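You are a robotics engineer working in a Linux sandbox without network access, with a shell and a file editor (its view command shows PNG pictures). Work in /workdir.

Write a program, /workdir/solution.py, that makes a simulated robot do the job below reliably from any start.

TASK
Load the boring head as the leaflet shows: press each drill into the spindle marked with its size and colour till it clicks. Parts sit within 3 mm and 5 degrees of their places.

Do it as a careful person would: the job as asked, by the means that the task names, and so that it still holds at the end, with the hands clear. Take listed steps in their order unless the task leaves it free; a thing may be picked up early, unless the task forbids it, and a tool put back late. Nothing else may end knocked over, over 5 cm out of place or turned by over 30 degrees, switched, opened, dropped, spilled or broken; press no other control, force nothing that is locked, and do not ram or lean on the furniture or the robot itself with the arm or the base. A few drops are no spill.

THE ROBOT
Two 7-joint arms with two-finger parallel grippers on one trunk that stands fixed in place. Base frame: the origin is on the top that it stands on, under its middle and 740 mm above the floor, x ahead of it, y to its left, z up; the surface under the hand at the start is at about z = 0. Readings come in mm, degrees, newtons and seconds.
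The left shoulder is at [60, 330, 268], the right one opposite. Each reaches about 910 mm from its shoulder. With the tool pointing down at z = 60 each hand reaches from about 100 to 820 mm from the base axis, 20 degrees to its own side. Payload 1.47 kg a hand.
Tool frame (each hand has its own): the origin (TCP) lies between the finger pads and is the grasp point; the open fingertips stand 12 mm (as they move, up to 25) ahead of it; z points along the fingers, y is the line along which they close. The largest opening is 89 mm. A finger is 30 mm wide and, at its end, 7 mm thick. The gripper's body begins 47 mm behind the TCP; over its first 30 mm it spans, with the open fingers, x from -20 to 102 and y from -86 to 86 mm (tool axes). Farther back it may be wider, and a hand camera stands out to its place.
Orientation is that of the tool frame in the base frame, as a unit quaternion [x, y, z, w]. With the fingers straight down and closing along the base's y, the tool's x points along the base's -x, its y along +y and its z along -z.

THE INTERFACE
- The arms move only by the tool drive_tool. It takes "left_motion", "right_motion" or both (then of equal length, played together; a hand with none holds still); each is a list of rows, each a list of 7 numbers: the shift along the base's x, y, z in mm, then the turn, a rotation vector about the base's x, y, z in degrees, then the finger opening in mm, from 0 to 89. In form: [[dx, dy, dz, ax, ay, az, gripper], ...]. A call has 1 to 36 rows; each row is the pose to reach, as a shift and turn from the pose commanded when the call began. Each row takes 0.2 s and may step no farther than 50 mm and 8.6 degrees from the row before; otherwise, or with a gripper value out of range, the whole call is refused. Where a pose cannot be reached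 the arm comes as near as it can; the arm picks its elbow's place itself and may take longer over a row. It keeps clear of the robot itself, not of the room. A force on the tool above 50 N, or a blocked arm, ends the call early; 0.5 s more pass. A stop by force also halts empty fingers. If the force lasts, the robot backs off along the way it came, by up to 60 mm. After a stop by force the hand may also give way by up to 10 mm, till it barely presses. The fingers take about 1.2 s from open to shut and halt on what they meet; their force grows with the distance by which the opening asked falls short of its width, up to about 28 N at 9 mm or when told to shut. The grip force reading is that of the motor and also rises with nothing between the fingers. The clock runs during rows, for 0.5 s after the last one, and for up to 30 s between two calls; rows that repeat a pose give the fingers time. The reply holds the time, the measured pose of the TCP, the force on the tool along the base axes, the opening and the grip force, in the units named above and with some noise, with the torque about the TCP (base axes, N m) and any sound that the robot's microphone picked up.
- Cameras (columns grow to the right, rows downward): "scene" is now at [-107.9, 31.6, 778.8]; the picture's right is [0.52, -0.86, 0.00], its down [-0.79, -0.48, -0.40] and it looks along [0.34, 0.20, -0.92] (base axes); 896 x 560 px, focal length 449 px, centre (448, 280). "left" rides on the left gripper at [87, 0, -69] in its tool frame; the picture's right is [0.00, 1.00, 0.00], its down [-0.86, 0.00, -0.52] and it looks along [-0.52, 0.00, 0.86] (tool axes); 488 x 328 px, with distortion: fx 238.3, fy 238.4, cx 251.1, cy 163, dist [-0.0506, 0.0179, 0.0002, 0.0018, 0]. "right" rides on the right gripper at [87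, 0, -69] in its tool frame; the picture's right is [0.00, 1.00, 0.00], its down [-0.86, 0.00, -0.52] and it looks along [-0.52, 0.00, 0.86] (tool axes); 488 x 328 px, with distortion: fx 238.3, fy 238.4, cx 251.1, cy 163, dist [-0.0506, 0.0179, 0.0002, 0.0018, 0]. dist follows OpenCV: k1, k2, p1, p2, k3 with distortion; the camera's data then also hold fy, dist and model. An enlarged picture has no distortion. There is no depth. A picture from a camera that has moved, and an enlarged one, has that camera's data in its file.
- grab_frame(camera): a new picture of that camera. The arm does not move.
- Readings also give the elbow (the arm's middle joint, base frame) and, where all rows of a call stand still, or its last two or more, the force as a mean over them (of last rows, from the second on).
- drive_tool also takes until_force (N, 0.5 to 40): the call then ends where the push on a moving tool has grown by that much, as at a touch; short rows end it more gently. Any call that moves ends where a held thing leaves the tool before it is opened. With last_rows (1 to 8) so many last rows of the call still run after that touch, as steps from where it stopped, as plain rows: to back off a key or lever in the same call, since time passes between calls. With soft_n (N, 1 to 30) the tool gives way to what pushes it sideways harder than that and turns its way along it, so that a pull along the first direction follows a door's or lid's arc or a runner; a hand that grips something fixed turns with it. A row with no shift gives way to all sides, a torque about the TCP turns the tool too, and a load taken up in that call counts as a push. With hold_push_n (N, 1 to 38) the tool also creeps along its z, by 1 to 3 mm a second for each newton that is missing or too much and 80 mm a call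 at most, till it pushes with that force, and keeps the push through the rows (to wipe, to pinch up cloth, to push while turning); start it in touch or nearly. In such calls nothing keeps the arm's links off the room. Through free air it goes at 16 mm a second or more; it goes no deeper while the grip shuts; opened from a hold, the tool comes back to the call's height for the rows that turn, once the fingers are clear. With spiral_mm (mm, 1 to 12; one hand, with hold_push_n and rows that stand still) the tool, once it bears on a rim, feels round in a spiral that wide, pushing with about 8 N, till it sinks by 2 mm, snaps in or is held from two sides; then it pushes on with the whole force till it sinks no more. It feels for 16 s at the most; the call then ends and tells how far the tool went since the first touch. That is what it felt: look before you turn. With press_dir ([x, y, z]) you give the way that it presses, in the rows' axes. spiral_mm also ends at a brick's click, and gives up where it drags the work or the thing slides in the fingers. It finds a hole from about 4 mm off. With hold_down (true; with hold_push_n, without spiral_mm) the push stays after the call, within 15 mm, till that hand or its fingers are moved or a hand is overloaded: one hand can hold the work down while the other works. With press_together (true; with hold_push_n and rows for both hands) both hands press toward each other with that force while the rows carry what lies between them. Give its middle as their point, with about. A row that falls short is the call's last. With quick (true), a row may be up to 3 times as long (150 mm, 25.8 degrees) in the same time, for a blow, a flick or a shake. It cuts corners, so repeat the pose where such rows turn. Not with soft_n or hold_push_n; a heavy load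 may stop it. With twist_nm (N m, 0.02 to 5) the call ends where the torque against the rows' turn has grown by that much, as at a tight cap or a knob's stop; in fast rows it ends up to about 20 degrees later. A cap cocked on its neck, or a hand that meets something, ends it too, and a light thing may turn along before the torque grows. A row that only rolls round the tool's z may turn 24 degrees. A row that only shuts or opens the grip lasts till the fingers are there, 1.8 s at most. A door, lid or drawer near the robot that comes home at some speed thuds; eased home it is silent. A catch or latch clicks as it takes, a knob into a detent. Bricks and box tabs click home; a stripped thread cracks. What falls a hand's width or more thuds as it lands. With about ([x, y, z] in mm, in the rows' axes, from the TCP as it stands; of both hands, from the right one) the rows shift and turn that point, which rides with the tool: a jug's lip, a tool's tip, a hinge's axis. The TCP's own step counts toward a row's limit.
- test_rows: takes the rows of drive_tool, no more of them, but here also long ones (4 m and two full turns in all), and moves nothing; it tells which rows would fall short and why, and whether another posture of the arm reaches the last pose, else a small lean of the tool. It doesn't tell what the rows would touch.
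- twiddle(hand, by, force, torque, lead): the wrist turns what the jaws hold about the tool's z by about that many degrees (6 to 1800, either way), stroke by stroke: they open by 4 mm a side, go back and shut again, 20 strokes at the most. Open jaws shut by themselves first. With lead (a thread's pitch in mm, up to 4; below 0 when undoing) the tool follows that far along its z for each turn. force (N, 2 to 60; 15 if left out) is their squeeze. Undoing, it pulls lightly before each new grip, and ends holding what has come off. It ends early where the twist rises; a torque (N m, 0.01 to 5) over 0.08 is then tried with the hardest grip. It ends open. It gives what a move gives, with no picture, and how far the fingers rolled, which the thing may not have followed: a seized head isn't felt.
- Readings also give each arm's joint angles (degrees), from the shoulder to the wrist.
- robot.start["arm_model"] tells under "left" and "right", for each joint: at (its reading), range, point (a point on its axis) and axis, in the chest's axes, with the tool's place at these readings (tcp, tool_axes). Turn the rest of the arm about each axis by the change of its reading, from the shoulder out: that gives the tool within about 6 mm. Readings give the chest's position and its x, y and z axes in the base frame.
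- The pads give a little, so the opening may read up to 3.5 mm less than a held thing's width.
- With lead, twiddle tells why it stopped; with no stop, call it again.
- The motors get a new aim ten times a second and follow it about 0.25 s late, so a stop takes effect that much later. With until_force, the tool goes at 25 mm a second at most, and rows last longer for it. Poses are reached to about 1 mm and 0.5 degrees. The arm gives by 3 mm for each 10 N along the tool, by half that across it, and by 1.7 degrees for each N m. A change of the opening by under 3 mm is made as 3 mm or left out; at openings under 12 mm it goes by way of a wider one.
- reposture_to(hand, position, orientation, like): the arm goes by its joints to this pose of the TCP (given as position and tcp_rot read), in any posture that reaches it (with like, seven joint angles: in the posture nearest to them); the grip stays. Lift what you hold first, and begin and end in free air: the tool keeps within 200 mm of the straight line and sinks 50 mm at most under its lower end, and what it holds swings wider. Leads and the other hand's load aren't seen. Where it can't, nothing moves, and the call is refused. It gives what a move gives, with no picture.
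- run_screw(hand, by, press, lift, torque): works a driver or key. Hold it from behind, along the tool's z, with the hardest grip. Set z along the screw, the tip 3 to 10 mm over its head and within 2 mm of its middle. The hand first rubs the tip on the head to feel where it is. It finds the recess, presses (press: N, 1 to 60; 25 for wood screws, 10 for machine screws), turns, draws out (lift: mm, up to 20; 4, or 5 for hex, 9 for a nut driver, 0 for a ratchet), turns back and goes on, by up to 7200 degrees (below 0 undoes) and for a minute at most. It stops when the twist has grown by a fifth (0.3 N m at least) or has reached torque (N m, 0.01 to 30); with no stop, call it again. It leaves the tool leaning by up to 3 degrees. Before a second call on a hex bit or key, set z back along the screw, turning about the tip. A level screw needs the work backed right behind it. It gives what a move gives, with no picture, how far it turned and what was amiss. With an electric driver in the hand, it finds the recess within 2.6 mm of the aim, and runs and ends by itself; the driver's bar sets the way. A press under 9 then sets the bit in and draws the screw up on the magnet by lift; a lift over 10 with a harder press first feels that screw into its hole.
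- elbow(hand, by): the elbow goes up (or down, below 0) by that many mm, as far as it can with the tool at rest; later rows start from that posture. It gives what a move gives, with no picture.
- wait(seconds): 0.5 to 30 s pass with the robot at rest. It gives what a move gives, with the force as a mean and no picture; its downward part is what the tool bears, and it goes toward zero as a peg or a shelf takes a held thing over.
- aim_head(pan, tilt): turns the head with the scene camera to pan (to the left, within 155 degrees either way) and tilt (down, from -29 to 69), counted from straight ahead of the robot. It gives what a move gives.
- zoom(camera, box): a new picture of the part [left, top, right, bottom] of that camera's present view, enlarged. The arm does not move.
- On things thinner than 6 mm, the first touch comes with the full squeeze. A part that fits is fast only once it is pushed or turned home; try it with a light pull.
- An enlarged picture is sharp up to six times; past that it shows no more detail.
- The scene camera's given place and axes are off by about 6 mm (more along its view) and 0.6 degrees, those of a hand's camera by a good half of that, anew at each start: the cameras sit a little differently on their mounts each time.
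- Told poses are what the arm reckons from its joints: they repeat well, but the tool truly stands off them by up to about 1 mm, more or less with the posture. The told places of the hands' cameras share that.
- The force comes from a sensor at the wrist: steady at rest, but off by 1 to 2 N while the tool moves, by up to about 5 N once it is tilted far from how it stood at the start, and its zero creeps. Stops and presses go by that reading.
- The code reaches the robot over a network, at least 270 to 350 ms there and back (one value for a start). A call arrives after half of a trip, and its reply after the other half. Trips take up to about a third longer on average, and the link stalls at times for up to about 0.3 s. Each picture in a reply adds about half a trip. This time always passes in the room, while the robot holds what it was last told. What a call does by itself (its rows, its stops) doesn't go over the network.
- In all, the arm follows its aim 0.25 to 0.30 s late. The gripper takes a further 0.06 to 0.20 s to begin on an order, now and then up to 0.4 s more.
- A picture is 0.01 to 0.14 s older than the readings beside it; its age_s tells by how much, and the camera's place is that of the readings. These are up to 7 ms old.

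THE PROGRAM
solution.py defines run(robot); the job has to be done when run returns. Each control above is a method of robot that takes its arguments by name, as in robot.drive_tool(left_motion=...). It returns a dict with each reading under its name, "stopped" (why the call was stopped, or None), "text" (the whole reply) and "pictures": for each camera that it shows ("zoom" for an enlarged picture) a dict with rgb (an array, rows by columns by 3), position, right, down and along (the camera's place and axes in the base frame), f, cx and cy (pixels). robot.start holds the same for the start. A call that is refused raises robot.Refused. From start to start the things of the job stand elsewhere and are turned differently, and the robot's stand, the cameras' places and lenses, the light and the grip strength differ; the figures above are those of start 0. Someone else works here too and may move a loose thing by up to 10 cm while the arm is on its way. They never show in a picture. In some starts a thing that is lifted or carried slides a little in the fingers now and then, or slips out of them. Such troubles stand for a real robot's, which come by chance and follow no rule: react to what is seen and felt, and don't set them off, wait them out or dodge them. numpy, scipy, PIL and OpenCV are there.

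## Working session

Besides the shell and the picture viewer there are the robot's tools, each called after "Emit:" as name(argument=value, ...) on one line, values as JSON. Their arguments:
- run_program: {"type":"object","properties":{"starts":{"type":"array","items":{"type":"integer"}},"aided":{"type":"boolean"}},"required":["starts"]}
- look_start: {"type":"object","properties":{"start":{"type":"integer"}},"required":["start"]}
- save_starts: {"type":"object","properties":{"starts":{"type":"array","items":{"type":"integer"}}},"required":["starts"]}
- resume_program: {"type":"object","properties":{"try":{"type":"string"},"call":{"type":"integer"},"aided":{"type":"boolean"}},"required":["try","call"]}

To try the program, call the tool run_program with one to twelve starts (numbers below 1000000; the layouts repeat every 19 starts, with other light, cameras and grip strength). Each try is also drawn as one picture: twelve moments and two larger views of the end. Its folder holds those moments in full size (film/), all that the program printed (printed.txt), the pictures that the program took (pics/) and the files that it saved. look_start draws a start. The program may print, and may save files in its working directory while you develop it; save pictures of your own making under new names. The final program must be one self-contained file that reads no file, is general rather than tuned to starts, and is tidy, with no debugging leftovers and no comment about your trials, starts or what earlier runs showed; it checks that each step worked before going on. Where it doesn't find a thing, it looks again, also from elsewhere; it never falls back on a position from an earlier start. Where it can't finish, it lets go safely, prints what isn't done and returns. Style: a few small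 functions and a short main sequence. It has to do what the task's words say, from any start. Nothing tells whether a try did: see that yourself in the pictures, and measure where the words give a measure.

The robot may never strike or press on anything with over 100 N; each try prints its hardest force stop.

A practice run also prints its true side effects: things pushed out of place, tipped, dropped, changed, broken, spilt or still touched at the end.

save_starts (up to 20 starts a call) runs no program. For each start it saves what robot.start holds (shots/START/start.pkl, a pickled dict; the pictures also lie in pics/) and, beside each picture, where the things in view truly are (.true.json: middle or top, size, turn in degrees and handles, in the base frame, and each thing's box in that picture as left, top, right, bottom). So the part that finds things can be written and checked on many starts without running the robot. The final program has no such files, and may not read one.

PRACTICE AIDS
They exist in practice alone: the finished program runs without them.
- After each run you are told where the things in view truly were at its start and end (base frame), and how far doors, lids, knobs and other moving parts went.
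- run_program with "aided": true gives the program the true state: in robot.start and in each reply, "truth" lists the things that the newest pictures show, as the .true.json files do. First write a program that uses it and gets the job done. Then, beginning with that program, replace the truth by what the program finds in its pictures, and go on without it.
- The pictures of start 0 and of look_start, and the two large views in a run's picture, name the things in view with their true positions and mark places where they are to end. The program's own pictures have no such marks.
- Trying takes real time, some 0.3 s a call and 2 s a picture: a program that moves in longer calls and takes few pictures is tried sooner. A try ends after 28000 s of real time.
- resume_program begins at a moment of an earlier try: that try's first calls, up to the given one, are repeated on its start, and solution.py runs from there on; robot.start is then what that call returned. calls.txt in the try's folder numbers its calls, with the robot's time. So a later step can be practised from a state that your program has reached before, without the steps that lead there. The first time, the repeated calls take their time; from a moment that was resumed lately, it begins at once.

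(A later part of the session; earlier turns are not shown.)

```bash
cd /workdir/dev && cat mk.sh && wc -l *.py && cat a_geom.py b_shapes.py
```

```text
#!/bin/bash
cd /workdir/dev; cat [a-f]_*.py > lib.py
if [ "$1" = debug ]; then cat lib.py z_debug.py > ../solution.py; fi
if [ "$1" = final ]; then grep -v '# DEBUG' lib.py > ../solution.py; fi
   132 a_geom.py
   170 b_shapes.py
    78 base.py
   196 c_vision.py
    33 cal.py
    28 cal2.py
    39 cal3.py
   297 d_arm.py
   200 e_bench.py
     8 ed.py
   253 f_task.py
     9 gr.py
  1248 lib.py
    20 mont.py
    16 prep.py
     9 sheet.py
    17 t1.py
     7 t2.py
    34 t3.py
    16 t4.py
    16 t5.py
    28 t6.py
    16 t7.py
    12 tu.py
    31 vis.py
    23 z_debug.py
  2936 total
"""Load the boring head: press each drill into its spindle, in the leaflet's order.

Things are found by fitting their outlines to the edges in pictures. A lying drill is
lifted by its shank with the right hand and handed to the left one, which takes it from
the tip's side and presses it home. Units are mm, degrees and newtons; a pose is a 4 x 4
matrix in the base frame.
"""
from collections import Counter, namedtuple
from dataclasses import dataclass
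from functools import lru_cache
from itertools import chain, product

import cv2
import numpy as np
from numpy.linalg import inv, norm
from scipy.ndimage import map_coordinates
from scipy.optimize import least_squares
from scipy.spatial import cKDTree
from scipy.spatial.transform import Rotation

X, Y, Z = np.eye(3)
BASE = np.eye(4)


class Setback(Exception):
    """A step did not work; it may work after a new look."""


# ---------------------------------------------------------------- poses and solids

Solid = namedtuple("Solid", "pose half is_round")


def unit(vectors):
    return vectors / (norm(vectors, axis=-1, keepdims=True) + 1e-12)


def shift(x=0.0, y=0.0, z=0.0):
    pose = np.eye(4)
    pose[:3, 3] = x, y, z
    return pose


def turn(axis, degrees=1.0):
    pose = np.eye(4)
    pose[:3, :3] = cv2.Rodrigues(np.radians(degrees) * np.asarray(axis, float))[0]
    return pose


def frame(origin, z, x):
    """The pose at origin with that z axis, and its x axis as near to x as can be."""
    z = unit(np.asarray(z, float))
    y = unit(np.cross(z, x))
    pose = shift(*origin)
    pose[:3, :3] = np.column_stack([np.cross(y, z), y, z])
    return pose


def heading(degrees):
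    return turn(Z, degrees)[:3, 0]


def place(pose):
    return pose[:3, 3]


def axis(pose):
    return pose[:3, 2]


def apply(pose, points):
    return np.asarray(points, float) @ pose[:3, :3].T + place(pose)


def step_between(start, goal):
    """The shift and the rotation vector, in base axes, that lead from start to goal."""
    rotation = Rotation.from_matrix(goal[:3, :3] @ start[:3, :3].T)
    return np.r_[place(goal) - place(start), rotation.as_rotvec(degrees=True)]


def apart(a, b):
    return norm(place(a) - place(b))


def angle(a, b):
    return np.degrees(np.arccos(np.clip(unit(a) @ unit(b), -1, 1)))


def box(pose, xs, ys, zs, is_round=False):
    spans = np.array([xs, ys, zs], float)
    return Solid(pose @ shift(*spans.mean(1)), np.ptp(spans, axis=1) / 2, is_round)


def rod(pose, radius, low, high):
    return box(pose, (-radius, radius), (-radius, radius), (low, high), True)


def distances(points, solids):
    """How far each point is from the nearest solid; below zero inside one."""
    nearest = np.full(len(points), 1000.0)
    for solid in solids:
        local = (points - place(solid.pose)) @ solid.pose[:3, :3]
        beyond = np.abs(local) - solid.half
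        if solid.is_round:
            beyond = np.c_[np.hypot(local[:, 0], local[:, 1]) - solid.half[0], beyond[:, 2]]
        gap = norm(np.maximum(beyond, 0), axis=1) + np.minimum(beyond.max(1), 0)
        nearest = np.minimum(nearest, gap)
    return nearest


def hidden(eye, points, solids):
    """Which points have a solid between them and the eye."""
    covered = np.zeros(len(points), bool)
    for solid in solids:
        origin = apply(inv(solid.pose), eye)
        rays = (points - eye) @ solid.pose[:3, :3] + 1e-9
        walls = np.stack([(side * solid.half - origin) / rays for side in (-1, 1)])
        enter, leave = walls.min(0).max(1), walls.max(0).min(1)
        covered |= (enter < leave) & (enter > 0) & (enter < 1)
    return covered


def skin(solids, spacing):
    """Points all over the faces of the solids' boxes."""
    points = []
    for solid in solids:
        ticks = [np.linspace(-1, 1, int(np.ceil(2 * half / spacing)) + 1) for half in solid.half]
        grid = np.array(list(product(*ticks)))
        points.append(apply(solid.pose, grid[np.abs(grid).max(1) == 1] * solid.half))
    return np.vstack(points)


# ---------------------------------------------------------------- the shapes of things

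RED, BLACK, WOOD, WHITE, STEEL = range(5)  # what lies on the inner side of an edge

# A drill's frame has its origin in the middle of the collar and z toward the tip.
SHANK_END, COLLAR, SHANK_RADIUS, COLLAR_RADIUS = -28.0, 10.0, 5.0, 10.0
BAND = (-5.0, 4.0)
Kind = namedtuple("Kind", "name colour stem stem_end cutter paint_end tip resting_pitch")
THICK = Kind("black 8 mm drill", BLACK, 3.5, 50.0, 4.0, 52.5, 57.0, 0)
THIN_RED = Kind("red 5 mm drill", RED, 2.15, 36.0, 2.5, 37.0, 41.0, 0)
THIN_BLACK = Kind("black 5 mm drill", BLACK, 2.15, 36.0, 2.5, 37.0, 41.0, 0)
CAM = Kind("red 15 mm borer", RED, 5.0, 36.0, 7.5, 46.0, 47.0, -4)
HINGE = Kind("black 35 mm borer", BLACK, 4.7, 40.0, 17.5, 50.0, 51.0, 8)
KINDS = (THICK, THIN_RED, THIN_BLACK, CAM, HINGE)

# The leaflet's steps: a spindle, counted from the left, and the drill that its mark asks for.
LEAFLET = ((0, THICK), (4, THICK), (1, THIN_RED), (3, THIN_RED), (2, THIN_BLACK), (5, CAM),
           (6, HINGE))
SPINDLES = np.array([[0, 96 - 32 * number, 90] for number in range(7)], float)
BLOCK_HOLES = np.array([[27.5 if n % 2 else -27.5, 75 - 25 * n, 30] for n in range(7)])
LEAFLET_LEAN = 27
WORK_AREA = ((-80, 620), (-620, 620))

TABLE = box(BASE, (-2000, 2000), (-2000, 2000), (-200, 0))
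TRUNK = [rod(BASE, 48, 0, 85), box(BASE, (-110, 74), (-29, 29), (80, 106)),
         box(shift(z=95) @ turn(Y, -11), (-20, 20), (-20, 20), (0, 600)),
         rod(shift(60, 330), 64, 0, 300), rod(shift(60, -330), 64, 0, 300)]


def head_solids(pose):
    bolts = [rod(pose @ shift(x, y), 5.5, 8, 12) for x in (-38, 38) for y in (-138, 138)]
    return bolts + [box(pose, (-50, 50), (-150, 150), (0, 8)),
                    box(pose, (-28, 28), (-120, 120), (0, 68)),
                    box(pose, (28, 54), (-16, 16), (0, 55)),
                    box(pose, (-12, 12), (-108, 108), (0, 90))]


def block_solids(pose):
    return [box(pose, (-52, 52), (-100, 100), (0, 30))]


def leaflet_solids(pose):
    return [box(pose @ turn(Y, LEAFLET_LEAN), (0, 60), (-210, 210), (0, 297))]


def drill_solids(kind, pose):
    return [rod(pose, SHANK_RADIUS, SHANK_END, 0), rod(pose, COLLAR_RADIUS, -COLLAR, COLLAR),
            rod(pose, kind.stem, 0, kind.stem_end), rod(pose, kind.cutter, kind.stem_end, kind.tip)]


def fingertips(opening):
    """How far the fingertips stand ahead of the TCP; they swing on 55 mm links."""
    return np.sqrt(55 ** 2 - (opening / 2 - 9) ** 2) - 29.9


def finger_solids(pose, opening):
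    tip, face = fingertips(opening), opening / 2
    parts = ((15.5, 0, 7, tip - 40, tip), (10, 7, 14.3, tip - 40, tip - 7),
             (15, 3, 30, tip - 53, tip - 37), (15, 3, 47, tip - 75, tip - 52))
    return [box(pose, (-width, width), (side * (face + inner), side * (face + outer)), zs)
            for side in (-1, 1) for width, inner, outer, *zs in parts]


def palm_solids(pose):
    """The gripper's body, its plug and its camera."""
    return [box(pose, (-24, 32), (-53, 53), (-80, -47)), box(pose, (-38, 38), (-55, 55), (-200, -80)),
            box(pose, (-56, -38), (-20, 20), (-122, -78)), box(pose, (38, 110), (-16, 16), (-125, -62))]


@lru_cache(None)
def hand_points(opening, spacing):
    """Points all over the hand, in the tool's frame; spacing holds for the fingers' ends."""
    parts = finger_solids(BASE, opening) + palm_solids(BASE)
    return np.vstack([skin([part], spacing if place(part.pose)[2] > -13 else 16) for part in parts])


# An outline has one row for each point of an edge: its place, the edge's direction, the
# direction out of the face that it bounds, and that face's colour.

def straight(start, end, outward, colour, count):
    start, end = np.array(start, float), np.array(end, float)
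    return np.array([[*point, *unit(end - start), *outward, colour]
                     for point in np.linspace(start, end, count)])


def arc(centre, radius, angles, colour, outward=None):
    rays = np.c_[np.cos(angles), np.sin(angles), 0 * angles]
    return np.c_[centre + radius * rays, np.cross(Z, rays),
                 rays if outward is None else 0 * rays + outward, np.full(len(rays), colour)]


def circle(centre, radius, colour, count):
    return arc(centre, radius, np.linspace(0, 2 * np.pi, count, endpoint=False), colour)


def moved(pose, outline):
    rotation = pose[:3, :3].T
    return np.c_[apply(pose, outline[:, :3]), outline[:, 3:6] @ rotation,
                 outline[:, 6:9] @ rotation, outline[:, 9]]


def head_outline(eye):
    """The base plate, and each spindle's ring and mark in the colour of its drill."""
    parts = [straight([-46, 150 * side, 8], [46, 150 * side, 8], side * Y, BLACK, 10) for side in (-1, 1)]
    side = np.sign(eye[0])
    parts.append(straight([50 * side, -145, 2], [50 * side, 145, 2], side * X, BLACK, 16))
    for number, kind in LEAFLET:
        y = SPINDLES[number, 1]
        near = np.arctan2(eye[1] - y, eye[0]) + np.linspace(-1.3, 1.3, 5)
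        parts.append(arc([0, y, 69], 13, near, kind.colour))
        if eye[0] < -0.3 * eye[2]:
            parts.append(moved(frame([-28.5, y, 48], -X, Z), circle(0, 11, kind.colour, 4)))
    return np.vstack(parts)


def bore_outline(eye):
    return np.vstack([circle(top - 2.5 * Z, 5.2, BLACK, 20) for top in SPINDLES])


def block_outline(eye):
    sides = []
    for outward, depth, width in ((X, 52, 95), (-X, 52, 95), (Y, 100, 47), (-Y, 100, 47)):
        middle = outward * depth + Z * (0 if eye @ outward > depth else 30)
        across = np.cross(Z, outward) * width
        sides.append(straight(middle - across, middle + across, outward, WOOD, width // 4))
    return np.vstack(sides + [circle(hole, 5.5, BLACK, 8) for hole in BLOCK_HOLES])


def leaflet_outline(eye):
    sides = [straight([0, 210 * side, 8], [0, 210 * side, 290], side * Y, WHITE, 12) for side in (-1, 1)]
    ends = [straight([0, -200, z], [0, 200, z], way * Z, WHITE, 16) for z, way in ((0, -1), (297, 1))]
    return moved(turn(Y, LEAFLET_LEAN), np.vstack(sides + ends))


def flanks(eye, radius, low, high, colour, count):
    """The two lines that bound a cylinder round the z axis, as seen from the eye."""
    facing = np.degrees(np.arctan2(eye[1], eye[0]))
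    spread = np.degrees(np.arccos(min(1, radius / norm(eye[:2]))))
    return np.vstack([straight(out * radius + low * Z, out * radius + high * Z, out, colour, count)
                      for out in (heading(facing - spread), heading(facing + spread))])


def drill_outline(kind, eye):
    """The edges of the painted parts that the drill's own wider parts leave in view."""
    front = np.arctan2(eye[1], eye[0]) + np.linspace(-1.1, 1.1, 11)
    slant = eye[2] / (norm(eye[:2]) + 1)
    low = COLLAR + 2 + max(0, -slant) * np.sqrt(COLLAR_RADIUS ** 2 - kind.stem ** 2)
    high = kind.stem_end - 1.5 - max(0, slant) * np.sqrt(kind.cutter ** 2 - kind.stem ** 2)
    parts = [arc(BAND[0] * Z, COLLAR_RADIUS, front, kind.colour, -Z),
             arc(BAND[1] * Z, COLLAR_RADIUS, front, kind.colour, Z),
             flanks(eye, COLLAR_RADIUS, BAND[0] + 1.5, BAND[1] - 1.5, kind.colour, 5),
             flanks(eye, kind.stem, min(low, high), high, kind.colour, 11)]
    if kind is not HINGE:
        return np.vstack(parts + [arc(kind.paint_end * Z, 0.85 * kind.stem, front, kind.colour, Z)])
    for z, way, angles in ((kind.stem_end + 1, -1, np.delete(front, [4, 5, 6])), (kind.paint_end, 1, front)):
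        face_shows = way * eye[2] > way * z
        parts.append(arc(z * Z, 0.83 * kind.cutter, angles + np.pi * face_shows, kind.colour, way * Z))
    return np.vstack(parts)


def finger_outline(eye):
    """The wide open fingers, in the tool's frame, as the hand's own camera sees them."""
    edges = [straight([-15.05, 44.55, -20], [-15.05, 44.55, 6], -X, BLACK, 16),
             straight([-11, 44.55, 10.2], [11, 44.55, 10.2], Z, BLACK, 16),
             straight([15.6, 47.5, 9], [15.6, 50.5, 9], Z, BLACK, 8),
             straight([15.6, 51.45, -4], [15.6, 51.45, 7], Y, BLACK, 8),
             straight([7.7, 58.25, -22], [7.7, 58.25, -1], Y, BLACK, 16)]
    return np.vstack([moved(np.diag([1, side, 1, 1]), np.vstack(edges)) for side in (-1, 1)])
```

```bash
cd /workdir/dev && cat c_vision.py
```

```text
# ---------------------------------------------------------------- seeing

def camera_pose(picture):
    return frame(picture["position"], picture["along"], picture["right"])


class View:
    """An enlarged picture, its camera's corrected pose and the robot's parts that are in the way."""

    def __init__(self, picture, correction, blockers):
        self.picture = picture  # DEBUG
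        self.pose = camera_pose(picture) @ correction
        self.focal = picture["f"]
        self.centre = np.array([picture["cx"], picture["cy"]]) - 0.5
        self.blockers = blockers
        smooth = cv2.GaussianBlur(picture["rgb"].astype(np.float32), (0, 0), 0.7)
        (red, green, blue), light = np.moveaxis(smooth, 2, 0), smooth.max(2)
        self.layers = np.stack([red - 2 * green + blue, -light, 2 * (green - blue), light, light])
        self.size = np.array(light.shape[::-1])

    def project(self, points):
        local = (points - place(self.pose)) @ self.pose[:3, :3]
        return self.centre + self.focal * local[..., :2] / np.maximum(local[..., 2:], 1)

    def frames(self, points):
        pixels = self.project(points)
        return np.all((pixels > 3) & (pixels < self.size - 4), axis=1)

    def shows(self, points, solids=()):
        return self.frames(points) & ~hidden(place(self.pose), points, [*self.blockers, *solids])

    def read(self, colours, points):
        pixels = np.clip(np.rint(self.project(points)), 0, self.size - 1).astype(int)
        return self.layers[colours, pixels[..., 1], pixels[..., 0]]

    def contrast(self, outline, origins, gap):
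        """How well the outline, set at each of the origins, parts its colours from the rest."""
        points, out = origins[:, None] + outline[:, :3], outline[:, 6:9] * gap
        colours = outline[:, 9].astype(int)
        drop = self.read(colours, points - out) - self.read(colours, points + out)
        return np.tanh(drop / (0.25 * self.layers[WHITE, ::8, ::8].mean())).mean(1)

    def edges(self, outline, reach):
        """For each outline point: the nearest strong edge's pixel, its normal (mm a pixel), its strength."""
        points, colours = outline[:, :3], outline[:, 9:]
        pixels = self.project(points)
        normals = unit(self.project(points + outline[:, 3:6]) - pixels)[:, ::-1] * [1, -1]
        outward = self.project(points + outline[:, 6:9]) - pixels
        normals *= np.where(np.sum(normals * outward, 1, keepdims=True) < 0, -1, 1)
        scale = self.focal / max(20, np.mean((points - place(self.pose)) @ axis(self.pose)))
        span = max(reach * scale, 1.5)
        offsets = np.arange(-int(4 * span) - 6, int(4 * span) + 7) / 4
        columns, rows = np.moveaxis(pixels[:, None] + normals[:, None] * offsets[:, None], 2, 0)
        profile = map_coordinates(self.layers, [colours + 0 * rows, rows, columns], order=1, mode="nearest")
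        light = map_coordinates(self.layers[WHITE], [rows, columns], order=1, mode="nearest")
        drop = profile[:, :-12] - profile[:, 12:] + profile[:, 4:-8] - profile[:, 8:-4]
        drop = np.where(colours == STEEL, np.abs(drop), drop) / (light.mean(1, keepdims=True) + 15)
        best = np.argmax(drop * (1 - 0.5 * (offsets[6:-6] / span) ** 2), axis=1)
        strength = np.clip((drop[np.arange(len(best)), best] - 0.08) / 0.2, 0, 1)
        return pixels + normals * offsets[6 + best, None], normals / scale, strength


def match(shape, pose, view, solids, reach):
    """The shape's points that the view shows (in its own frame) with their edges, and their share."""
    outline = shape(apply(inv(pose), place(view.pose)))
    shown = view.shows(apply(pose, outline[:, :3]), solids)
    pixels, normals, strength = view.edges(moved(pose, outline), reach)
    return outline[shown, :3], pixels[shown], normals[shown], strength[shown], shown.mean()


def fit(shape, guess, views, spread, reaches, solids=()):
    """The pose near the guess at which the shape's outline lies best on the pictures' edges.

    spread tells how far the guess may be off along and about each of its own axes.
    """
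    def posed(change):
        change = change * spread
        return guess @ shift(*change[:3]) @ turn(change[3:])

    def misfit(change, matches, slack):
        pose, errors = posed(change), [change * min(1, 0.6 / slack)]
        for view, (points, pixels, normals, strength, _) in zip(views, matches):
            off = np.sum((view.project(apply(pose, points)) - pixels) * normals, 1) / slack
            errors.append(strength * np.sign(off) * np.sqrt(np.log1p(off ** 2)))
        return np.concatenate(errors)

    change = np.zeros(6)
    for reach in reaches:
        matches = [match(shape, posed(change), view, solids, reach) for view in views]
        change = least_squares(misfit, change, args=(matches, reach / 3), method="lm", ftol=1e-3).x
    return posed(change)


def support(shape, pose, view, solids, slack):
    """The share of the outline in view that lies on an edge, and the share that is in view."""
    points, pixels, normals, strength, share = match(shape, pose, view, solids, 1.5 * slack)
    off = np.sum((view.project(apply(pose, points)) - pixels) * normals, 1)
    return np.sum(strength * (np.abs(off) < slack)) / max(1, len(off)), share


def search(shape, view, origins, turns, gap, count=1):
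    """The few best poses, well apart, of all that the origins and the turns make up."""
    if len(origins) == 0:
        return []
    toward_eye = place(view.pose) - origins.mean(0)
    scores = np.array([view.contrast(moved(turned, shape(toward_eye @ turned[:3, :3])), origins, gap)
                       for turned in turns])
    found = []
    for _ in range(count):
        way, spot = np.unravel_index(np.argmax(scores), scores.shape)
        if scores[way, spot] < 0.25:
            break
        found.append(shift(*origins[spot]) @ turns[way])
        scores[:, norm(origins - origins[spot], axis=1) < 8 * gap] = 0
    return found


def grid(xs, ys, spacing):
    return np.array(list(product(np.arange(*xs, spacing), np.arange(*ys, spacing), [0.0])))


def find_standing(shape, view, yaws, spacing, gap):
    """The pose of a large thing that stands on the table, or None."""
    origins = grid((50, 700), (-450, 550), spacing)
    origins = origins[view.frames(origins)]
    for guess in search(shape, view, origins, [turn(Z, yaw) for yaw in yaws], gap):
        pose = fit(shape, guess, [view], [10, 10, 5, 0, 0, 5], (2 * gap, gap, 4, 3))
        if support(shape, pose, view, [], 3)[0] > 0.5:
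            return pose
    return None


@dataclass(eq=False)
class Drill:
    kind: Kind
    pose: np.ndarray

    @property
    def upright(self):
        return axis(self.pose)[2] > 0.9

    def solids(self):
        return drill_solids(self.kind, self.pose)

    def outline(self, eye):
        return drill_outline(self.kind, eye)

    def spine(self):
        return apply(self.pose, np.outer(np.linspace(SHANK_END, self.kind.tip, 12), Z))

    def matches(self, other):
        return self.kind is other.kind and norm(self.spine() - other.spine(), axis=1).max() < 8

    def clashes(self, other):
        return apart(self.pose, other.pose) < 17 or distances(self.spine()[1:-1], other.solids()).min() < 0

    def likeness(self, views, solids, slack):
        """From 0 to about 1: how well the views bear out that the drill is there."""
        found, shown = np.array([support(self.outline, self.pose, view, solids, slack) for view in views]).T
        best = 0.88 if self.kind is HINGE else 1  # its head is not quite round
        return found @ shown / max(shown.sum(), 0.6 * len(views)) / best


def drill_guesses(view, spots, holes, solids):
    """Rough places of drills that lie at some of the spots or stand in the holes."""
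    spots = np.vstack([spots + (level + 10.5) * Z for level in (0, 8, 30, 68)])
    spots = spots[np.abs(distances(spots, [TABLE, *solids]) - 9) < 5]
    spots = spots[view.shows(spots + COLLAR_RADIUS * Z, solids)]
    bands = {colour: spots[view.contrast(circle(9 * Z, 4.5, colour, 8), spots, 3) > 0.25]
             for colour in (RED, BLACK)}
    bores = (holes[:, None] + grid((-4.5, 5), (-4.5, 5), 1.5) + COLLAR * Z).reshape(-1, 3)
    for kind in KINDS:
        lying = [frame([0, 0, 0], heading(yaw), Z) @ turn(Y, kind.resting_pitch) for yaw in range(0, 360, 8)]
        for origins, turns in ((bands[kind.colour], lying), (bores[view.shows(bores)], [BASE])):
            for pose in search(Drill(kind, BASE).outline, view, origins, turns, 2, count=6):
                yield Drill(kind, pose)


def find_drills(views, spots, holes, solids, slack, least):
    """The drills that the views agree on, the surest first. slack: how far edges may be off."""
    rated = []
    for view in views:
        for drill in drill_guesses(view, spots, holes, solids):
            spread = [3, 3, 0.3, 0.2, 0.2, 0] if drill.upright else [2, 3, 3, 5, 2, 0]
            drill.pose = fit(drill.outline, drill.pose, [view], spread, (3, 2), solids)
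            if drill.likeness([view], solids, 1.5) > 0.55:
                drill.pose = fit(drill.outline, drill.pose, views, spread, (4, 2, 1.2 * slack), solids)
                rated.append((drill.likeness(views, solids, slack), drill))
    drills = []
    for likeness, drill in sorted(rated, key=lambda pair: -pair[0]):
        drill.score = likeness  # DEBUG
        if likeness > least and not any(drill.clashes(other) for other in drills):
            drills.append(drill)
    return drills
```

```bash
cd /workdir/dev && cat d_arm.py
```

```text
# ---------------------------------------------------------------- moving

class Chain:
    """The kinematics of one arm."""

    def __init__(self, start, side):
        model, chest = start["arm_model"][side], np.array(start["chest position"])
        self.rest, self.limits = np.array(model["at"]), np.array(model["range"])
        self.limits += np.outer([5, 25, 5, 5, 12, 6, 12], [1, -1])
        self.points, self.axes = np.array(model["point"]) + chest, unit(np.array(model["axis"]))
        self.tool = frame(chest + model["tcp"], model["tool_axes"][2], model["tool_axes"][0])

    def forward(self, joints):
        """The tool's pose, and a point on each joint's axis with its direction."""
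        pose, points, axes = BASE, [], []
        for point, direction, change in zip(self.points, self.axes, joints - self.rest):
            points.append(apply(pose, point))
            axes.append(pose[:3, :3] @ direction)
            swing = turn(direction, change)
            swing[:3, 3] = point - swing[:3, :3] @ point
            pose = pose @ swing
        return pose @ self.tool, np.array(points), np.array(axes)

    def solve(self, goal, seed):
        """Joint angles near the seed, and with its elbow swing, that reach the goal, or None."""
        joints = np.array(seed, float)
        for _ in range(25):
            pose, points, axes = self.forward(joints)
            error = step_between(pose, goal) / np.repeat([5.0, 1.0], 3)
            if np.abs(error).max() < 0.1:
                joints[6] = (joints[6] + 180) % 360 - 180
                return joints if abs(joints[6]) < self.limits[6, 1] else None
            rates = np.vstack([np.radians(np.cross(axes, place(pose) - points)).T / 5, axes.T])
            rates[:, 2] = 0
            change = rates.T @ np.linalg.solve(rates @ rates.T + 1e-3 * np.eye(6), error)
            joints += change * min(1, 40 / np.abs(change[:6]).max())
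            joints[:6] = np.clip(joints[:6], *self.limits[:6].T)
        return None

    def postures(self, goal):
        """Postures with the elbow up that reach the goal; near the shoulder the wrist has to turn over."""
        wrist = place(goal) - 240 * axis(goal) - self.points[0]
        facing = np.degrees(np.arctan2(wrist[1], wrist[0])) * self.axes[0, 2]
        usual, turned_over = product((0, -25, 25), [0], [70]), product((0, -35, 35), (-150, 150), [-50])
        for swing, roll, bend in chain(usual, turned_over):
            seed = np.array([facing - swing, -20, swing, 130, roll, bend, 0])
            pose, _, axes = self.forward(seed)
            seed[6] = step_between(pose, goal)[3:] @ axes[6]
            joints = self.solve(goal, seed)
            if joints is not None:
                yield joints

    def links(self, joints):
        """Points along the middle of the arm, from above the shoulder to the wrist."""
        pose, points, _ = self.forward(joints)
        return np.vstack([np.linspace(points[1], points[3], 5)[2:4], np.linspace(points[3], points[5], 7),
                          place(pose) - 235 * axis(pose)])


def clearance(pose, opening, solids, spacing=20):
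    """How far the hand at that pose keeps from the solids."""
    return distances(apply(pose, hand_points(opening, spacing)), solids).min()


def folded(joints):
    """The posture, facing the same way, with the hand drawn in high above the table."""
    wrist = [0, 97] if joints[5] > 0 else [160 * np.sign(joints[4]), -85]
    return np.array([joints[0] + 0.7 * joints[2], -48, 0, 131, *wrist, joints[6]])


def straightened(joints):
    """The folded posture with a straight wrist, in which the wrist can turn over."""
    return folded(joints) * [1, 1, 1, 1, 1, 0, 1]


def effort(start, end):
    """About how far the arm has to swing between two postures."""
    return np.abs((end - start) * [3, 3, 2, 2, 1.5, 1.5, 0.7]).max()


class Arm:
    """One arm with its gripper and its camera."""

    LINK_RADIUS = 60

    def __init__(self, robot, side):
        self.robot, self.side, self.reply = robot, side, robot.start
        self.chain = Chain(robot.start, side)
        self.mount = inv(self.pose) @ camera_pose(robot.start["pictures"][side])
        self.correction = BASE
        self.opening = 89.0
        self.load = None  # the drill in the hand, with its pose in the tool's frame
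        self.load_width = 0
        self.aim = self.pose  # the pose that rows count from
        self.trail = []  # the postures that it came by
        self.heard_click = False
        self.other = None

    @property
    def pose(self):
        rotation = Rotation.from_quat(self.reply[self.side + "_tcp_rot"]).as_rotvec(degrees=True)
        return shift(*self.reply[self.side + "_position"]) @ turn(rotation)

    @property
    def joints(self):
        return np.array(self.reply[self.side + "_joint angles"])

    @property
    def width(self):
        return self.reply[self.side + "_grip_width"]

    def solids(self):
        reach = (-0.8 * self.LINK_RADIUS, 0.8 * self.LINK_RADIUS)
        links = [box(shift(*point), reach, reach, reach) for point in self.chain.links(self.joints)]
        return finger_solids(self.pose, self.width) + palm_solids(self.pose) + links

    def rows(self, goal, stride=35, rest=1):
        step = step_between(self.aim, goal)
        count = int(np.clip(np.ceil(max(norm(step[:3]) / stride, norm(step[3:]) / 7)), 1, 36 - rest))
        rows = [[*(step * min(1, row / count)).tolist(), float(self.opening)]
                for row in range(1, count + rest + 1)]
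        return {self.side + "_motion": rows}

    def arrive(self, goal):
        """Keep track of the pose that the arm is told to hold; True if that is the goal."""
        there = self.reply["stopped"] is None and "out of reach" not in self.reply["text"]
        self.aim = goal if there else self.pose
        return there

    def line(self, goal, stride=35, rest=1, **options):
        """Go straight toward the goal; True if nothing stopped the hand."""
        self.reply = self.robot.drive_tool(**self.rows(goal, stride, rest), **options)
        self.heard_click |= bool(re.search(r"heard:.*(snap|click)", self.reply["text"]))
        trace(self, dict(options, err=round(apart(self.pose, goal), 1)))  # DEBUG
        return self.arrive(self.pose if "hold_push_n" in options else goal)

    def move(self, goal, stride=35, **options):
        """Go straight to the goal, with nothing in the way."""
        if not self.line(goal, stride, **options) or apart(self.pose, goal) > 3:
            raise Setback(f"the {self.side} hand was stopped on its way")

    def grip(self, opening):
        if opening != self.opening:
            self.opening = min(89, opening)
            self.line(self.aim, rest=0)

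    def held(self):
        """The drill in the hand, with its pose in the base frame."""
        if abs(self.width - self.load_width) > 2:
            raise Setback(f"the {self.load.kind.name} slipped in the {self.side} hand")
        return Drill(self.load.kind, self.pose @ self.load.pose)

    def note(self, drill):
        """Remember how the drill sits in the hand."""
        self.load, self.load_width = Drill(drill.kind, inv(self.pose) @ drill.pose), self.width

    def release(self):
        self.load = None
        self.grip(self.width + 12)

    def turn_to(self, goal):
        return norm(step_between(self.pose, goal)[3:])

    def room(self, joints, solids):
        """The least distance of the hand, its load and the forearm from the solids."""
        points = hand_points(10 * int(np.ceil(self.width / 10)), 20)
        if self.load:
            points = np.vstack([points, skin(self.load.solids(), 20)])
        hand = distances(apply(self.chain.forward(joints)[0], points), solids).min()
        return min(hand, distances(self.chain.links(joints), solids).min() - self.LINK_RADIUS)

    def way_is_clear(self, start, end, solids):
        """Whether the even swing of all joints keeps off the solids and near the straight line."""
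        path = np.linspace(start, end, 3 + int(effort(start, end) / 7))
        places = np.array([place(self.chain.forward(joints)[0]) for joints in path])
        chord = np.linspace(places[0], places[-1], 30)
        stray = norm(places[:, None] - chord, axis=2).min(1).max()
        if stray > 150 or places[:, 2].min() < chord[:, 2].min() - 35:
            return False
        margin = min(25, self.room(start, solids) - 3, self.room(end, solids) - 3)
        return all(self.room(joints, solids) > margin for joints in path[1:-1])

    def route(self, end, solids):
        """Postures that lead clear of the solids to the end posture, or None."""
        def lifted(joints):
            return self.chain.solve(shift(z=110) @ self.chain.forward(joints)[0], joints)

        start = self.joints
        via = folded if folded(start)[4] == folded(end)[4] else straightened
        stops = [lifted(start), folded(start), *np.linspace(via(start), via(end), 4), folded(end), lifted(end), end]
        stops, route = [stop for stop in stops if stop is not None], [start]
        while stops:
            ahead = next((n for n in reversed(range(len(stops)))
                          if self.way_is_clear(route[-1], stops[n], solids)), None)
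            if ahead is None:
                return None
            route.append(stops[ahead])
            stops = stops[ahead + 1:]
        return route[1:]

    def travel(self, goal, solids, margin=15, then=None, turn_over=True):
        """Go round the solids to the goal, in a posture from which `then` is in reach; False if no way."""
        solids = [TABLE, *TRUNK, *solids, *self.other.solids()]
        for end in sorted(self.chain.postures(goal), key=lambda end: effort(self.joints, end) + abs(end[4]) / 2):
            if self.room(end, solids) < margin or not (turn_over or folded(end)[4] == folded(self.joints)[4]):
                continue
            if then is not None and self.chain.solve(then, end) is None:
                continue
            route = self.route(end, solids)
            if route and all(self.take_posture(joints) for joints in route):
                log("    go", self.side, self.reply["time"], place(self.pose), len(route), self.joints.round().astype(int))  # DEBUG
                return True
        return False

    def come_over(self, goal, solids, heights=(150, 110, 80), turn_over=True):
        """Go to a place from which the goal lies straight ahead and in reach; False if there is none."""
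        if not any(self.travel(goal @ shift(z=-height), solids, 8, goal, turn_over) for height in heights):
            return False
        verdict = self.robot.test_rows(**self.rows(goal))["text"]
        if "every row is in reach" not in verdict: log("  TEST", verdict[:400])  # DEBUG
        return "every row is in reach" in verdict

    def take_posture(self, joints):
        goal, start = self.chain.forward(joints)[0], self.joints
        try:
            self.reply = self.robot.reposture_to(
                hand=self.side, position=place(goal).tolist(), like=joints.tolist(),
                orientation=Rotation.from_matrix(goal[:3, :3]).as_quat().tolist())
        except self.robot.Refused:
            log("  REFUSED", self.side, self.joints, joints, place(goal), sys.exc_info()[1])  # DEBUG
            return False
        trace(self, dict(off=np.abs(self.joints - joints).max()))  # DEBUG
        self.trail.append(start)
        return self.arrive(goal)

    def park(self, solids):
        """Go to the arm's own side; where no way leads there, first go back the way it came."""
        goal = frame([290, 440 if self.side == "left" else -440, 330], -Z, X) @ turn(Y, 20)
        way_back = self.trail[-12:]
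        while apart(self.pose, goal) > 5 and not self.travel(goal, solids):
            log("  BACKTRACK", self.side)  # DEBUG
            if not (way_back and self.take_posture(way_back.pop())):
                raise Setback(f"the {self.side} arm found no way to the side")

    def calibrate(self):
        """Find how the camera truly sits, from where it sees the open fingers; True if it saw them."""
        self.correction = BASE
        views = [self.photo(apply(self.pose, [0, 48 * side, -5]), 30, blockers=[]) for side in (-1, 1)]
        seen = fit(finger_outline, self.pose, views, [4, 4, 4, 0.4, 0.4, 0.4], (9, 5, 3, 1.5, 0.8, 0.4))
        if min(support(finger_outline, seen, view, [], 0.15)[0] for view in views) < 0.7:
            return False
        self.correction = inv(views[0].pose) @ self.pose @ inv(seen) @ views[0].pose
        return True

    def viewpoints(self, target, slanted):
        """Poses from which the hand's camera looks down at the target, the handiest first."""
        for distance, lean in product((230, 300), (-5, 10) if slanted else (20, 0, 45)):
            hands = [frame([0, 0, 0], -Z, heading(yaw)) @ turn(Y, lean) for yaw in range(0, 360, 30)]
            for hand in sorted(hands, key=self.turn_to):
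                yield shift(*(target - apply(hand @ self.mount, distance * Z))) @ hand

    def look(self, points, radius, solids, screens, slanted):
        """Two views of the points, past the screens, from places side by side; none if there is no way."""
        self.grip(89)
        target = points.mean(0)
        for turn_over, pose in product((False, True), self.viewpoints(target, slanted)):
            first, second = pose @ shift(y=-45), pose @ shift(y=45)
            if any(hidden(place(hand @ self.mount), points, TRUNK + screens).mean() > 0.3
                   or clearance(hand, 90, solids) < 15 or clearance(hand, 90, TRUNK + self.other.solids()) < 30
                   for hand in (first, pose, second)):
                continue
            if self.travel(first, solids, then=second, turn_over=turn_over):
                view = self.photo(target, radius)
                self.line(second)
                if apart(self.pose, first) > 45:
                    return [view, self.photo(target, radius)]
        return []

    def photo(self, target, radius, blockers=None):
        """An enlarged view of what lies within the radius of the target."""
        picture = enlarge(self.robot, self.side, self.pose @ self.mount @ self.correction, target, radius)
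        if blockers is None:
            blockers = [*TRUNK, *finger_solids(self.pose, self.width), *self.other.solids()]
        return View(picture, self.correction, blockers)


def enlarge(robot, camera, pose, target, radius):
    lens = robot.start["pictures"][camera]
    size = np.array(lens["rgb"].shape[1::-1])
    *across, depth = apply(inv(pose), target)
    scale = lens["f"] / max(depth, 20)
    half = size * min(0.5, radius * scale / size[1])
    middle = np.clip(np.array(across) * scale + [lens["cx"], lens["cy"]], half, size - half)
    corners = [int(round(value)) for value in (*(middle - half), *(middle + half))]
    return robot.zoom(camera=camera, box=corners)["pictures"]["zoom"]
```

```bash
cd /workdir/dev && cat e_bench.py
```

```text
# ---------------------------------------------------------------- knowing where things are

OVERLOOKS = ((200, -330), (380, -80), (130, -30), (380, 250), (170, 470), (100, 170), (30, -170), (60, -500),
             (420, -420))


class Bench:
    """The two arms, and what they have found on the table."""

    def __init__(self, robot):
        self.robot = robot
        self.left, self.right = Arm(robot, "left"), Arm(robot, "right")
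        self.left.other, self.right.other = self.right, self.left
        self.head = self.block = self.leaflet = None
        self.loose = []  # drills on the table or in the block
        self.inserted = {}  # drills in the head, by spindle
        self.bare = np.zeros((0, 3))  # places with nothing near them
        self.correction = BASE  # of the scene camera's given pose

    def supports(self):
        things = ((head_solids, self.head), (block_solids, self.block))
        return [solid for shape, pose in things if pose is not None for solid in shape(pose)]

    def screen(self):
        return [] if self.leaflet is None else leaflet_solids(self.leaflet)

    def solids(self, without=None):
        drills = [drill for drill in (*self.loose, *self.inserted.values()) if drill is not without]
        return self.supports() + self.screen() + [solid for drill in drills for solid in drill.solids()]

    def missing(self):
        found = Counter(drill.kind for drill in (*self.loose, *self.inserted.values()))
        return Counter(kind for _, kind in LEAFLET) - found

    def look(self, points, radius, arm, slanted=False):
        """Two views of the points by that arm's camera, or else by the other's."""
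        for arm in (arm, arm.other):
            arm.other.park(self.solids())
            views = arm.look(points, radius, self.solids(), self.supports() + self.screen(), slanted)
            for view in views:
                view.blockers += self.screen()
            if views:
                return views
        return []

    def survey(self):
        """Find the leaflet, the head, the block and all loose drills anew."""
        for arm in (self.left, self.right):
            arm.park(self.solids())
        self.robot.aim_head(pan=0, tilt=60)
        whole = View(self.robot.grab_frame(camera="scene")["pictures"]["scene"], self.correction, TRUNK)
        scene = View(enlarge(self.robot, "scene", whole.pose, [250, 20, 0], 300), self.correction, TRUNK)
        self.leaflet = on_table(find_standing(leaflet_outline, whole, range(-60, 61, 3), 12, 12))
        scene.blockers = TRUNK + self.screen()
        seen_block = find_standing(block_outline, scene, range(-90, 90, 6), 8, 8)
        if self.block is None or seen_block is None or norm(step_between(self.block, seen_block)[[0, 1, 5]]) > 2:
            self.block = on_table(seen_block)
            self.locate_head(scene)
            self.locate_block(scene)
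            if seen_block is not None:
                amendment = inv(scene.pose) @ shift(*(place(self.block) - place(seen_block))) @ scene.pose
                self.correction, scene.pose = self.correction @ amendment, scene.pose @ amendment
        self.bare = bare_places(scene)
        self.take_stock(scene)

    def overviews(self, scene):
        """The scene camera's view, then wide views by the hands' cameras from one place after another."""
        yield [scene]
        for x, y in OVERLOOKS:
            views = self.look(np.array([[x, y, 110]]), 300, self.left if y > 100 else self.right)
            if views:
                yield views

    def locate_head(self, scene):
        """Find the head, and measure its bores with the hand that is to fill them."""
        if self.head is not None:
            return
        for wide, *_ in self.overviews(scene):
            self.head = on_table(find_standing(head_outline, wide, range(-30, 31, 3), 5, 3.5))
            views = [] if self.head is None else self.look(apply(self.head, SPINDLES + 5 * Z), 125, self.left)
            if views:
                rough = fit(head_outline, self.head, views, [10, 10, 0, 0, 0, 2], (14, 7, 3))
                self.head = fit(bore_outline, rough, views, [5, 5, 0.5, 0, 0, 1], (4, 2, 1))
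                log("head", place(self.head), yaw(self.head), [support(bore_outline, self.head, v, [], 0.7) for v in views])  # DEBUG
                if min(support(bore_outline, self.head, view, [], 0.7)[0] for view in views) > 0.9:
                    return
        self.head = self.block = None
        raise Setback("the boring head was not found")

    def locate_block(self, scene):
        for wide, *_ in self.overviews(scene):
            self.block = on_table(find_standing(block_outline, wide, range(-90, 90, 6), 8, 8))
            views = [] if self.block is None else self.look(apply(self.block, BLOCK_HOLES + 5 * Z), 125, self.right)
            if views:
                self.block = fit(block_outline, self.block, views, [10, 10, 0, 0, 0, 3], (16, 8, 4, 2, 1))
                log("block", place(self.block), yaw(self.block), [support(block_outline, self.block, v, [], 1.5) for v in views])  # DEBUG
                if min(support(block_outline, self.block, view, [], 1.5)[0] for view in views) > 0.55:
                    return
        self.block = None
        raise Setback("the drill block was not found")

    def take_stock(self, scene):
        """Look closely at whatever newly seems a drill in the overviews, till none is missing."""
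        known, self.loose = self.loose, []
        holes, spots = apply(self.block, BLOCK_HOLES), grid(*WORK_AREA, 3)
        for views in self.overviews(scene):
            sightings = find_drills(views, spots, holes, self.supports(), 1.2, 0.55)
            log("wide", [(d.kind.name[:9], round(d.score, 2), place(d.pose).round().tolist()) for d in sightings])  # DEBUG
            self.loose += [drill for drill in known if any(map(drill.matches, sightings))
                           and not any(map(drill.clashes, self.loose))]
            for sighting in sightings:
                if self.missing() and not any(map(sighting.clashes, [*self.loose, *self.inserted.values()])):
                    self.inspect(sighting)
            if not self.missing():
                return

    def inspect(self, sighting):
        """Add the drills that a close look at the sighting's place shows whole."""
        points = sighting.spine() + 12 * Z
        views = self.look(points, 90, self.left if points[0, 1] > 220 else self.right, sighting.upright)
        spots = grid((-150, 150), (-150, 150), 2.5) + points.mean(0) * [1, 1, 0]
        for drill in find_drills(views, spots, apply(self.block, BLOCK_HOLES), self.supports(), 0.6, 0.7):
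            log("  seen", drill.kind.name, round(drill.score, 2), drill.spine().mean(0), axis(drill.pose), all(view.frames(drill.spine()).all() for view in views))  # DEBUG
            if all(view.frames(drill.spine()).all() for view in views):
                self.loose = [other for other in self.loose if not drill.clashes(other)] + [drill]


def on_table(pose):
    return None if pose is None else shift(z=-place(pose)[2]) @ pose


def bare_places(view):
    """Places in the right hand's easy reach where the view shows only table, the widest first."""
    spots = grid(*WORK_AREA, 3)
    light = np.array([view.read(WHITE, spots + 3 * way) for way in (X, -X, Y, -Y)])
    marks = spots[(np.ptp(light, axis=0) > 0.22 * light.max(0)) | ~view.shows(spots)]
    places = grid((120, 460), (-420, 100), 20)
    places = places[np.abs(norm(places - [60, -330, 0], axis=1) - 390) < 160]
    room = cKDTree(marks).query(places)[0]
    return places[np.argsort(-room)[:np.sum(room > 45)]]


# ---------------------------------------------------------------- choosing a grip

Grip = namedtuple("Grip", "pose width opening")
LEANS = ((0, 0), (0, 12), (0, -12), (0, 20), (0, -20), (20, 0), (-20, 0), (35, 0), (-35, 0))


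def grips_across(drill, along, width, yaw=0, leans=LEANS):
    """Grips from above on a lying drill's point at `along`, each with how awkward it is."""
    contact, floor = apply(drill.pose, along * Z), place(drill.pose)[2] - COLLAR_RADIUS - 1
    for flip, aside, (pitch, roll), gap in product((0, 180), (0, -8, 8, -12, 12), leans, (12, 6)):
        opening = min(89, width + gap)
        pose = (frame(contact, -Z, axis(drill.pose)) @ turn(Z, yaw + flip) @ turn(X, roll) @ turn(Y, pitch)
                @ shift(aside, 0, 6 - fingertips(width)))
        lowest = min(apply(pose, hand_points(size, 20))[:, 2].min() for size in (width, opening))
        rise = max(0, floor + 2 - lowest)
        pose = pose @ shift(z=-rise)
        if rise < 2 and clearance(pose, width + 3, drill.solids(), 4) > (-3 if yaw else 1):
            yield Grip(pose, width, opening), (abs(pitch) + abs(roll) + abs(aside)) / 20 + rise / 2 + (gap < 9)


def shank_grips(drill):
    """Grips from which the other hand can take the drill over."""
    return grips_across(drill, SHANK_END + 8.5, 2 * SHANK_RADIUS, leans=LEANS[:3])


def any_grips(drill):
    """Grips by the shank, the collar, the cutter or the two ends."""
    kind = drill.kind
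    yield from grips_across(drill, SHANK_END + 8.5, 2 * SHANK_RADIUS)
    yield from grips_across(drill, 0, 2 * COLLAR_RADIUS)
    ends = grips_across(drill, (kind.tip + SHANK_END) / 2, kind.tip - SHANK_END, 90, LEANS[:1] + LEANS[5:7])
    for grip, cost in chain(grips_across(drill, kind.tip - 7, 2 * kind.cutter), ends):
        yield grip, cost + 1


def tip_grip(drill, camera_side):
    """The grip from the tip's side: on the collar, or on a head too wide for the fingers to pass."""
    kind = drill.kind
    width, reach = (2 * kind.cutter, kind.stem_end - 10) if kind is HINGE else (2 * COLLAR_RADIUS, -4)
    origin = apply(drill.pose, (reach + fingertips(width)) * Z)
    return Grip(frame(origin, -axis(drill.pose), camera_side), width, width + 16)


def tip_grips(drill):
    return [(tip_grip(drill, heading(yaw)), abs(yaw + 90) / 180) for yaw in range(-270, 90, 30)]


def ranked(grips, solids, least):
    """Those of the grips that keep at least that far from the solids, the best first."""
    rated = []
    for grip, cost in grips:
        near = [solid for solid in TRUNK + solids if distances(place(grip.pose)[None], [solid]) < 200]
        room = min(clearance(grip.pose, size, near, 4) for size in (grip.opening, grip.width))
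        if room > least:
            rated.append((cost - min(room, 4), grip))
    return [grip for _, grip in sorted(rated, key=lambda pair: pair[0])]
```

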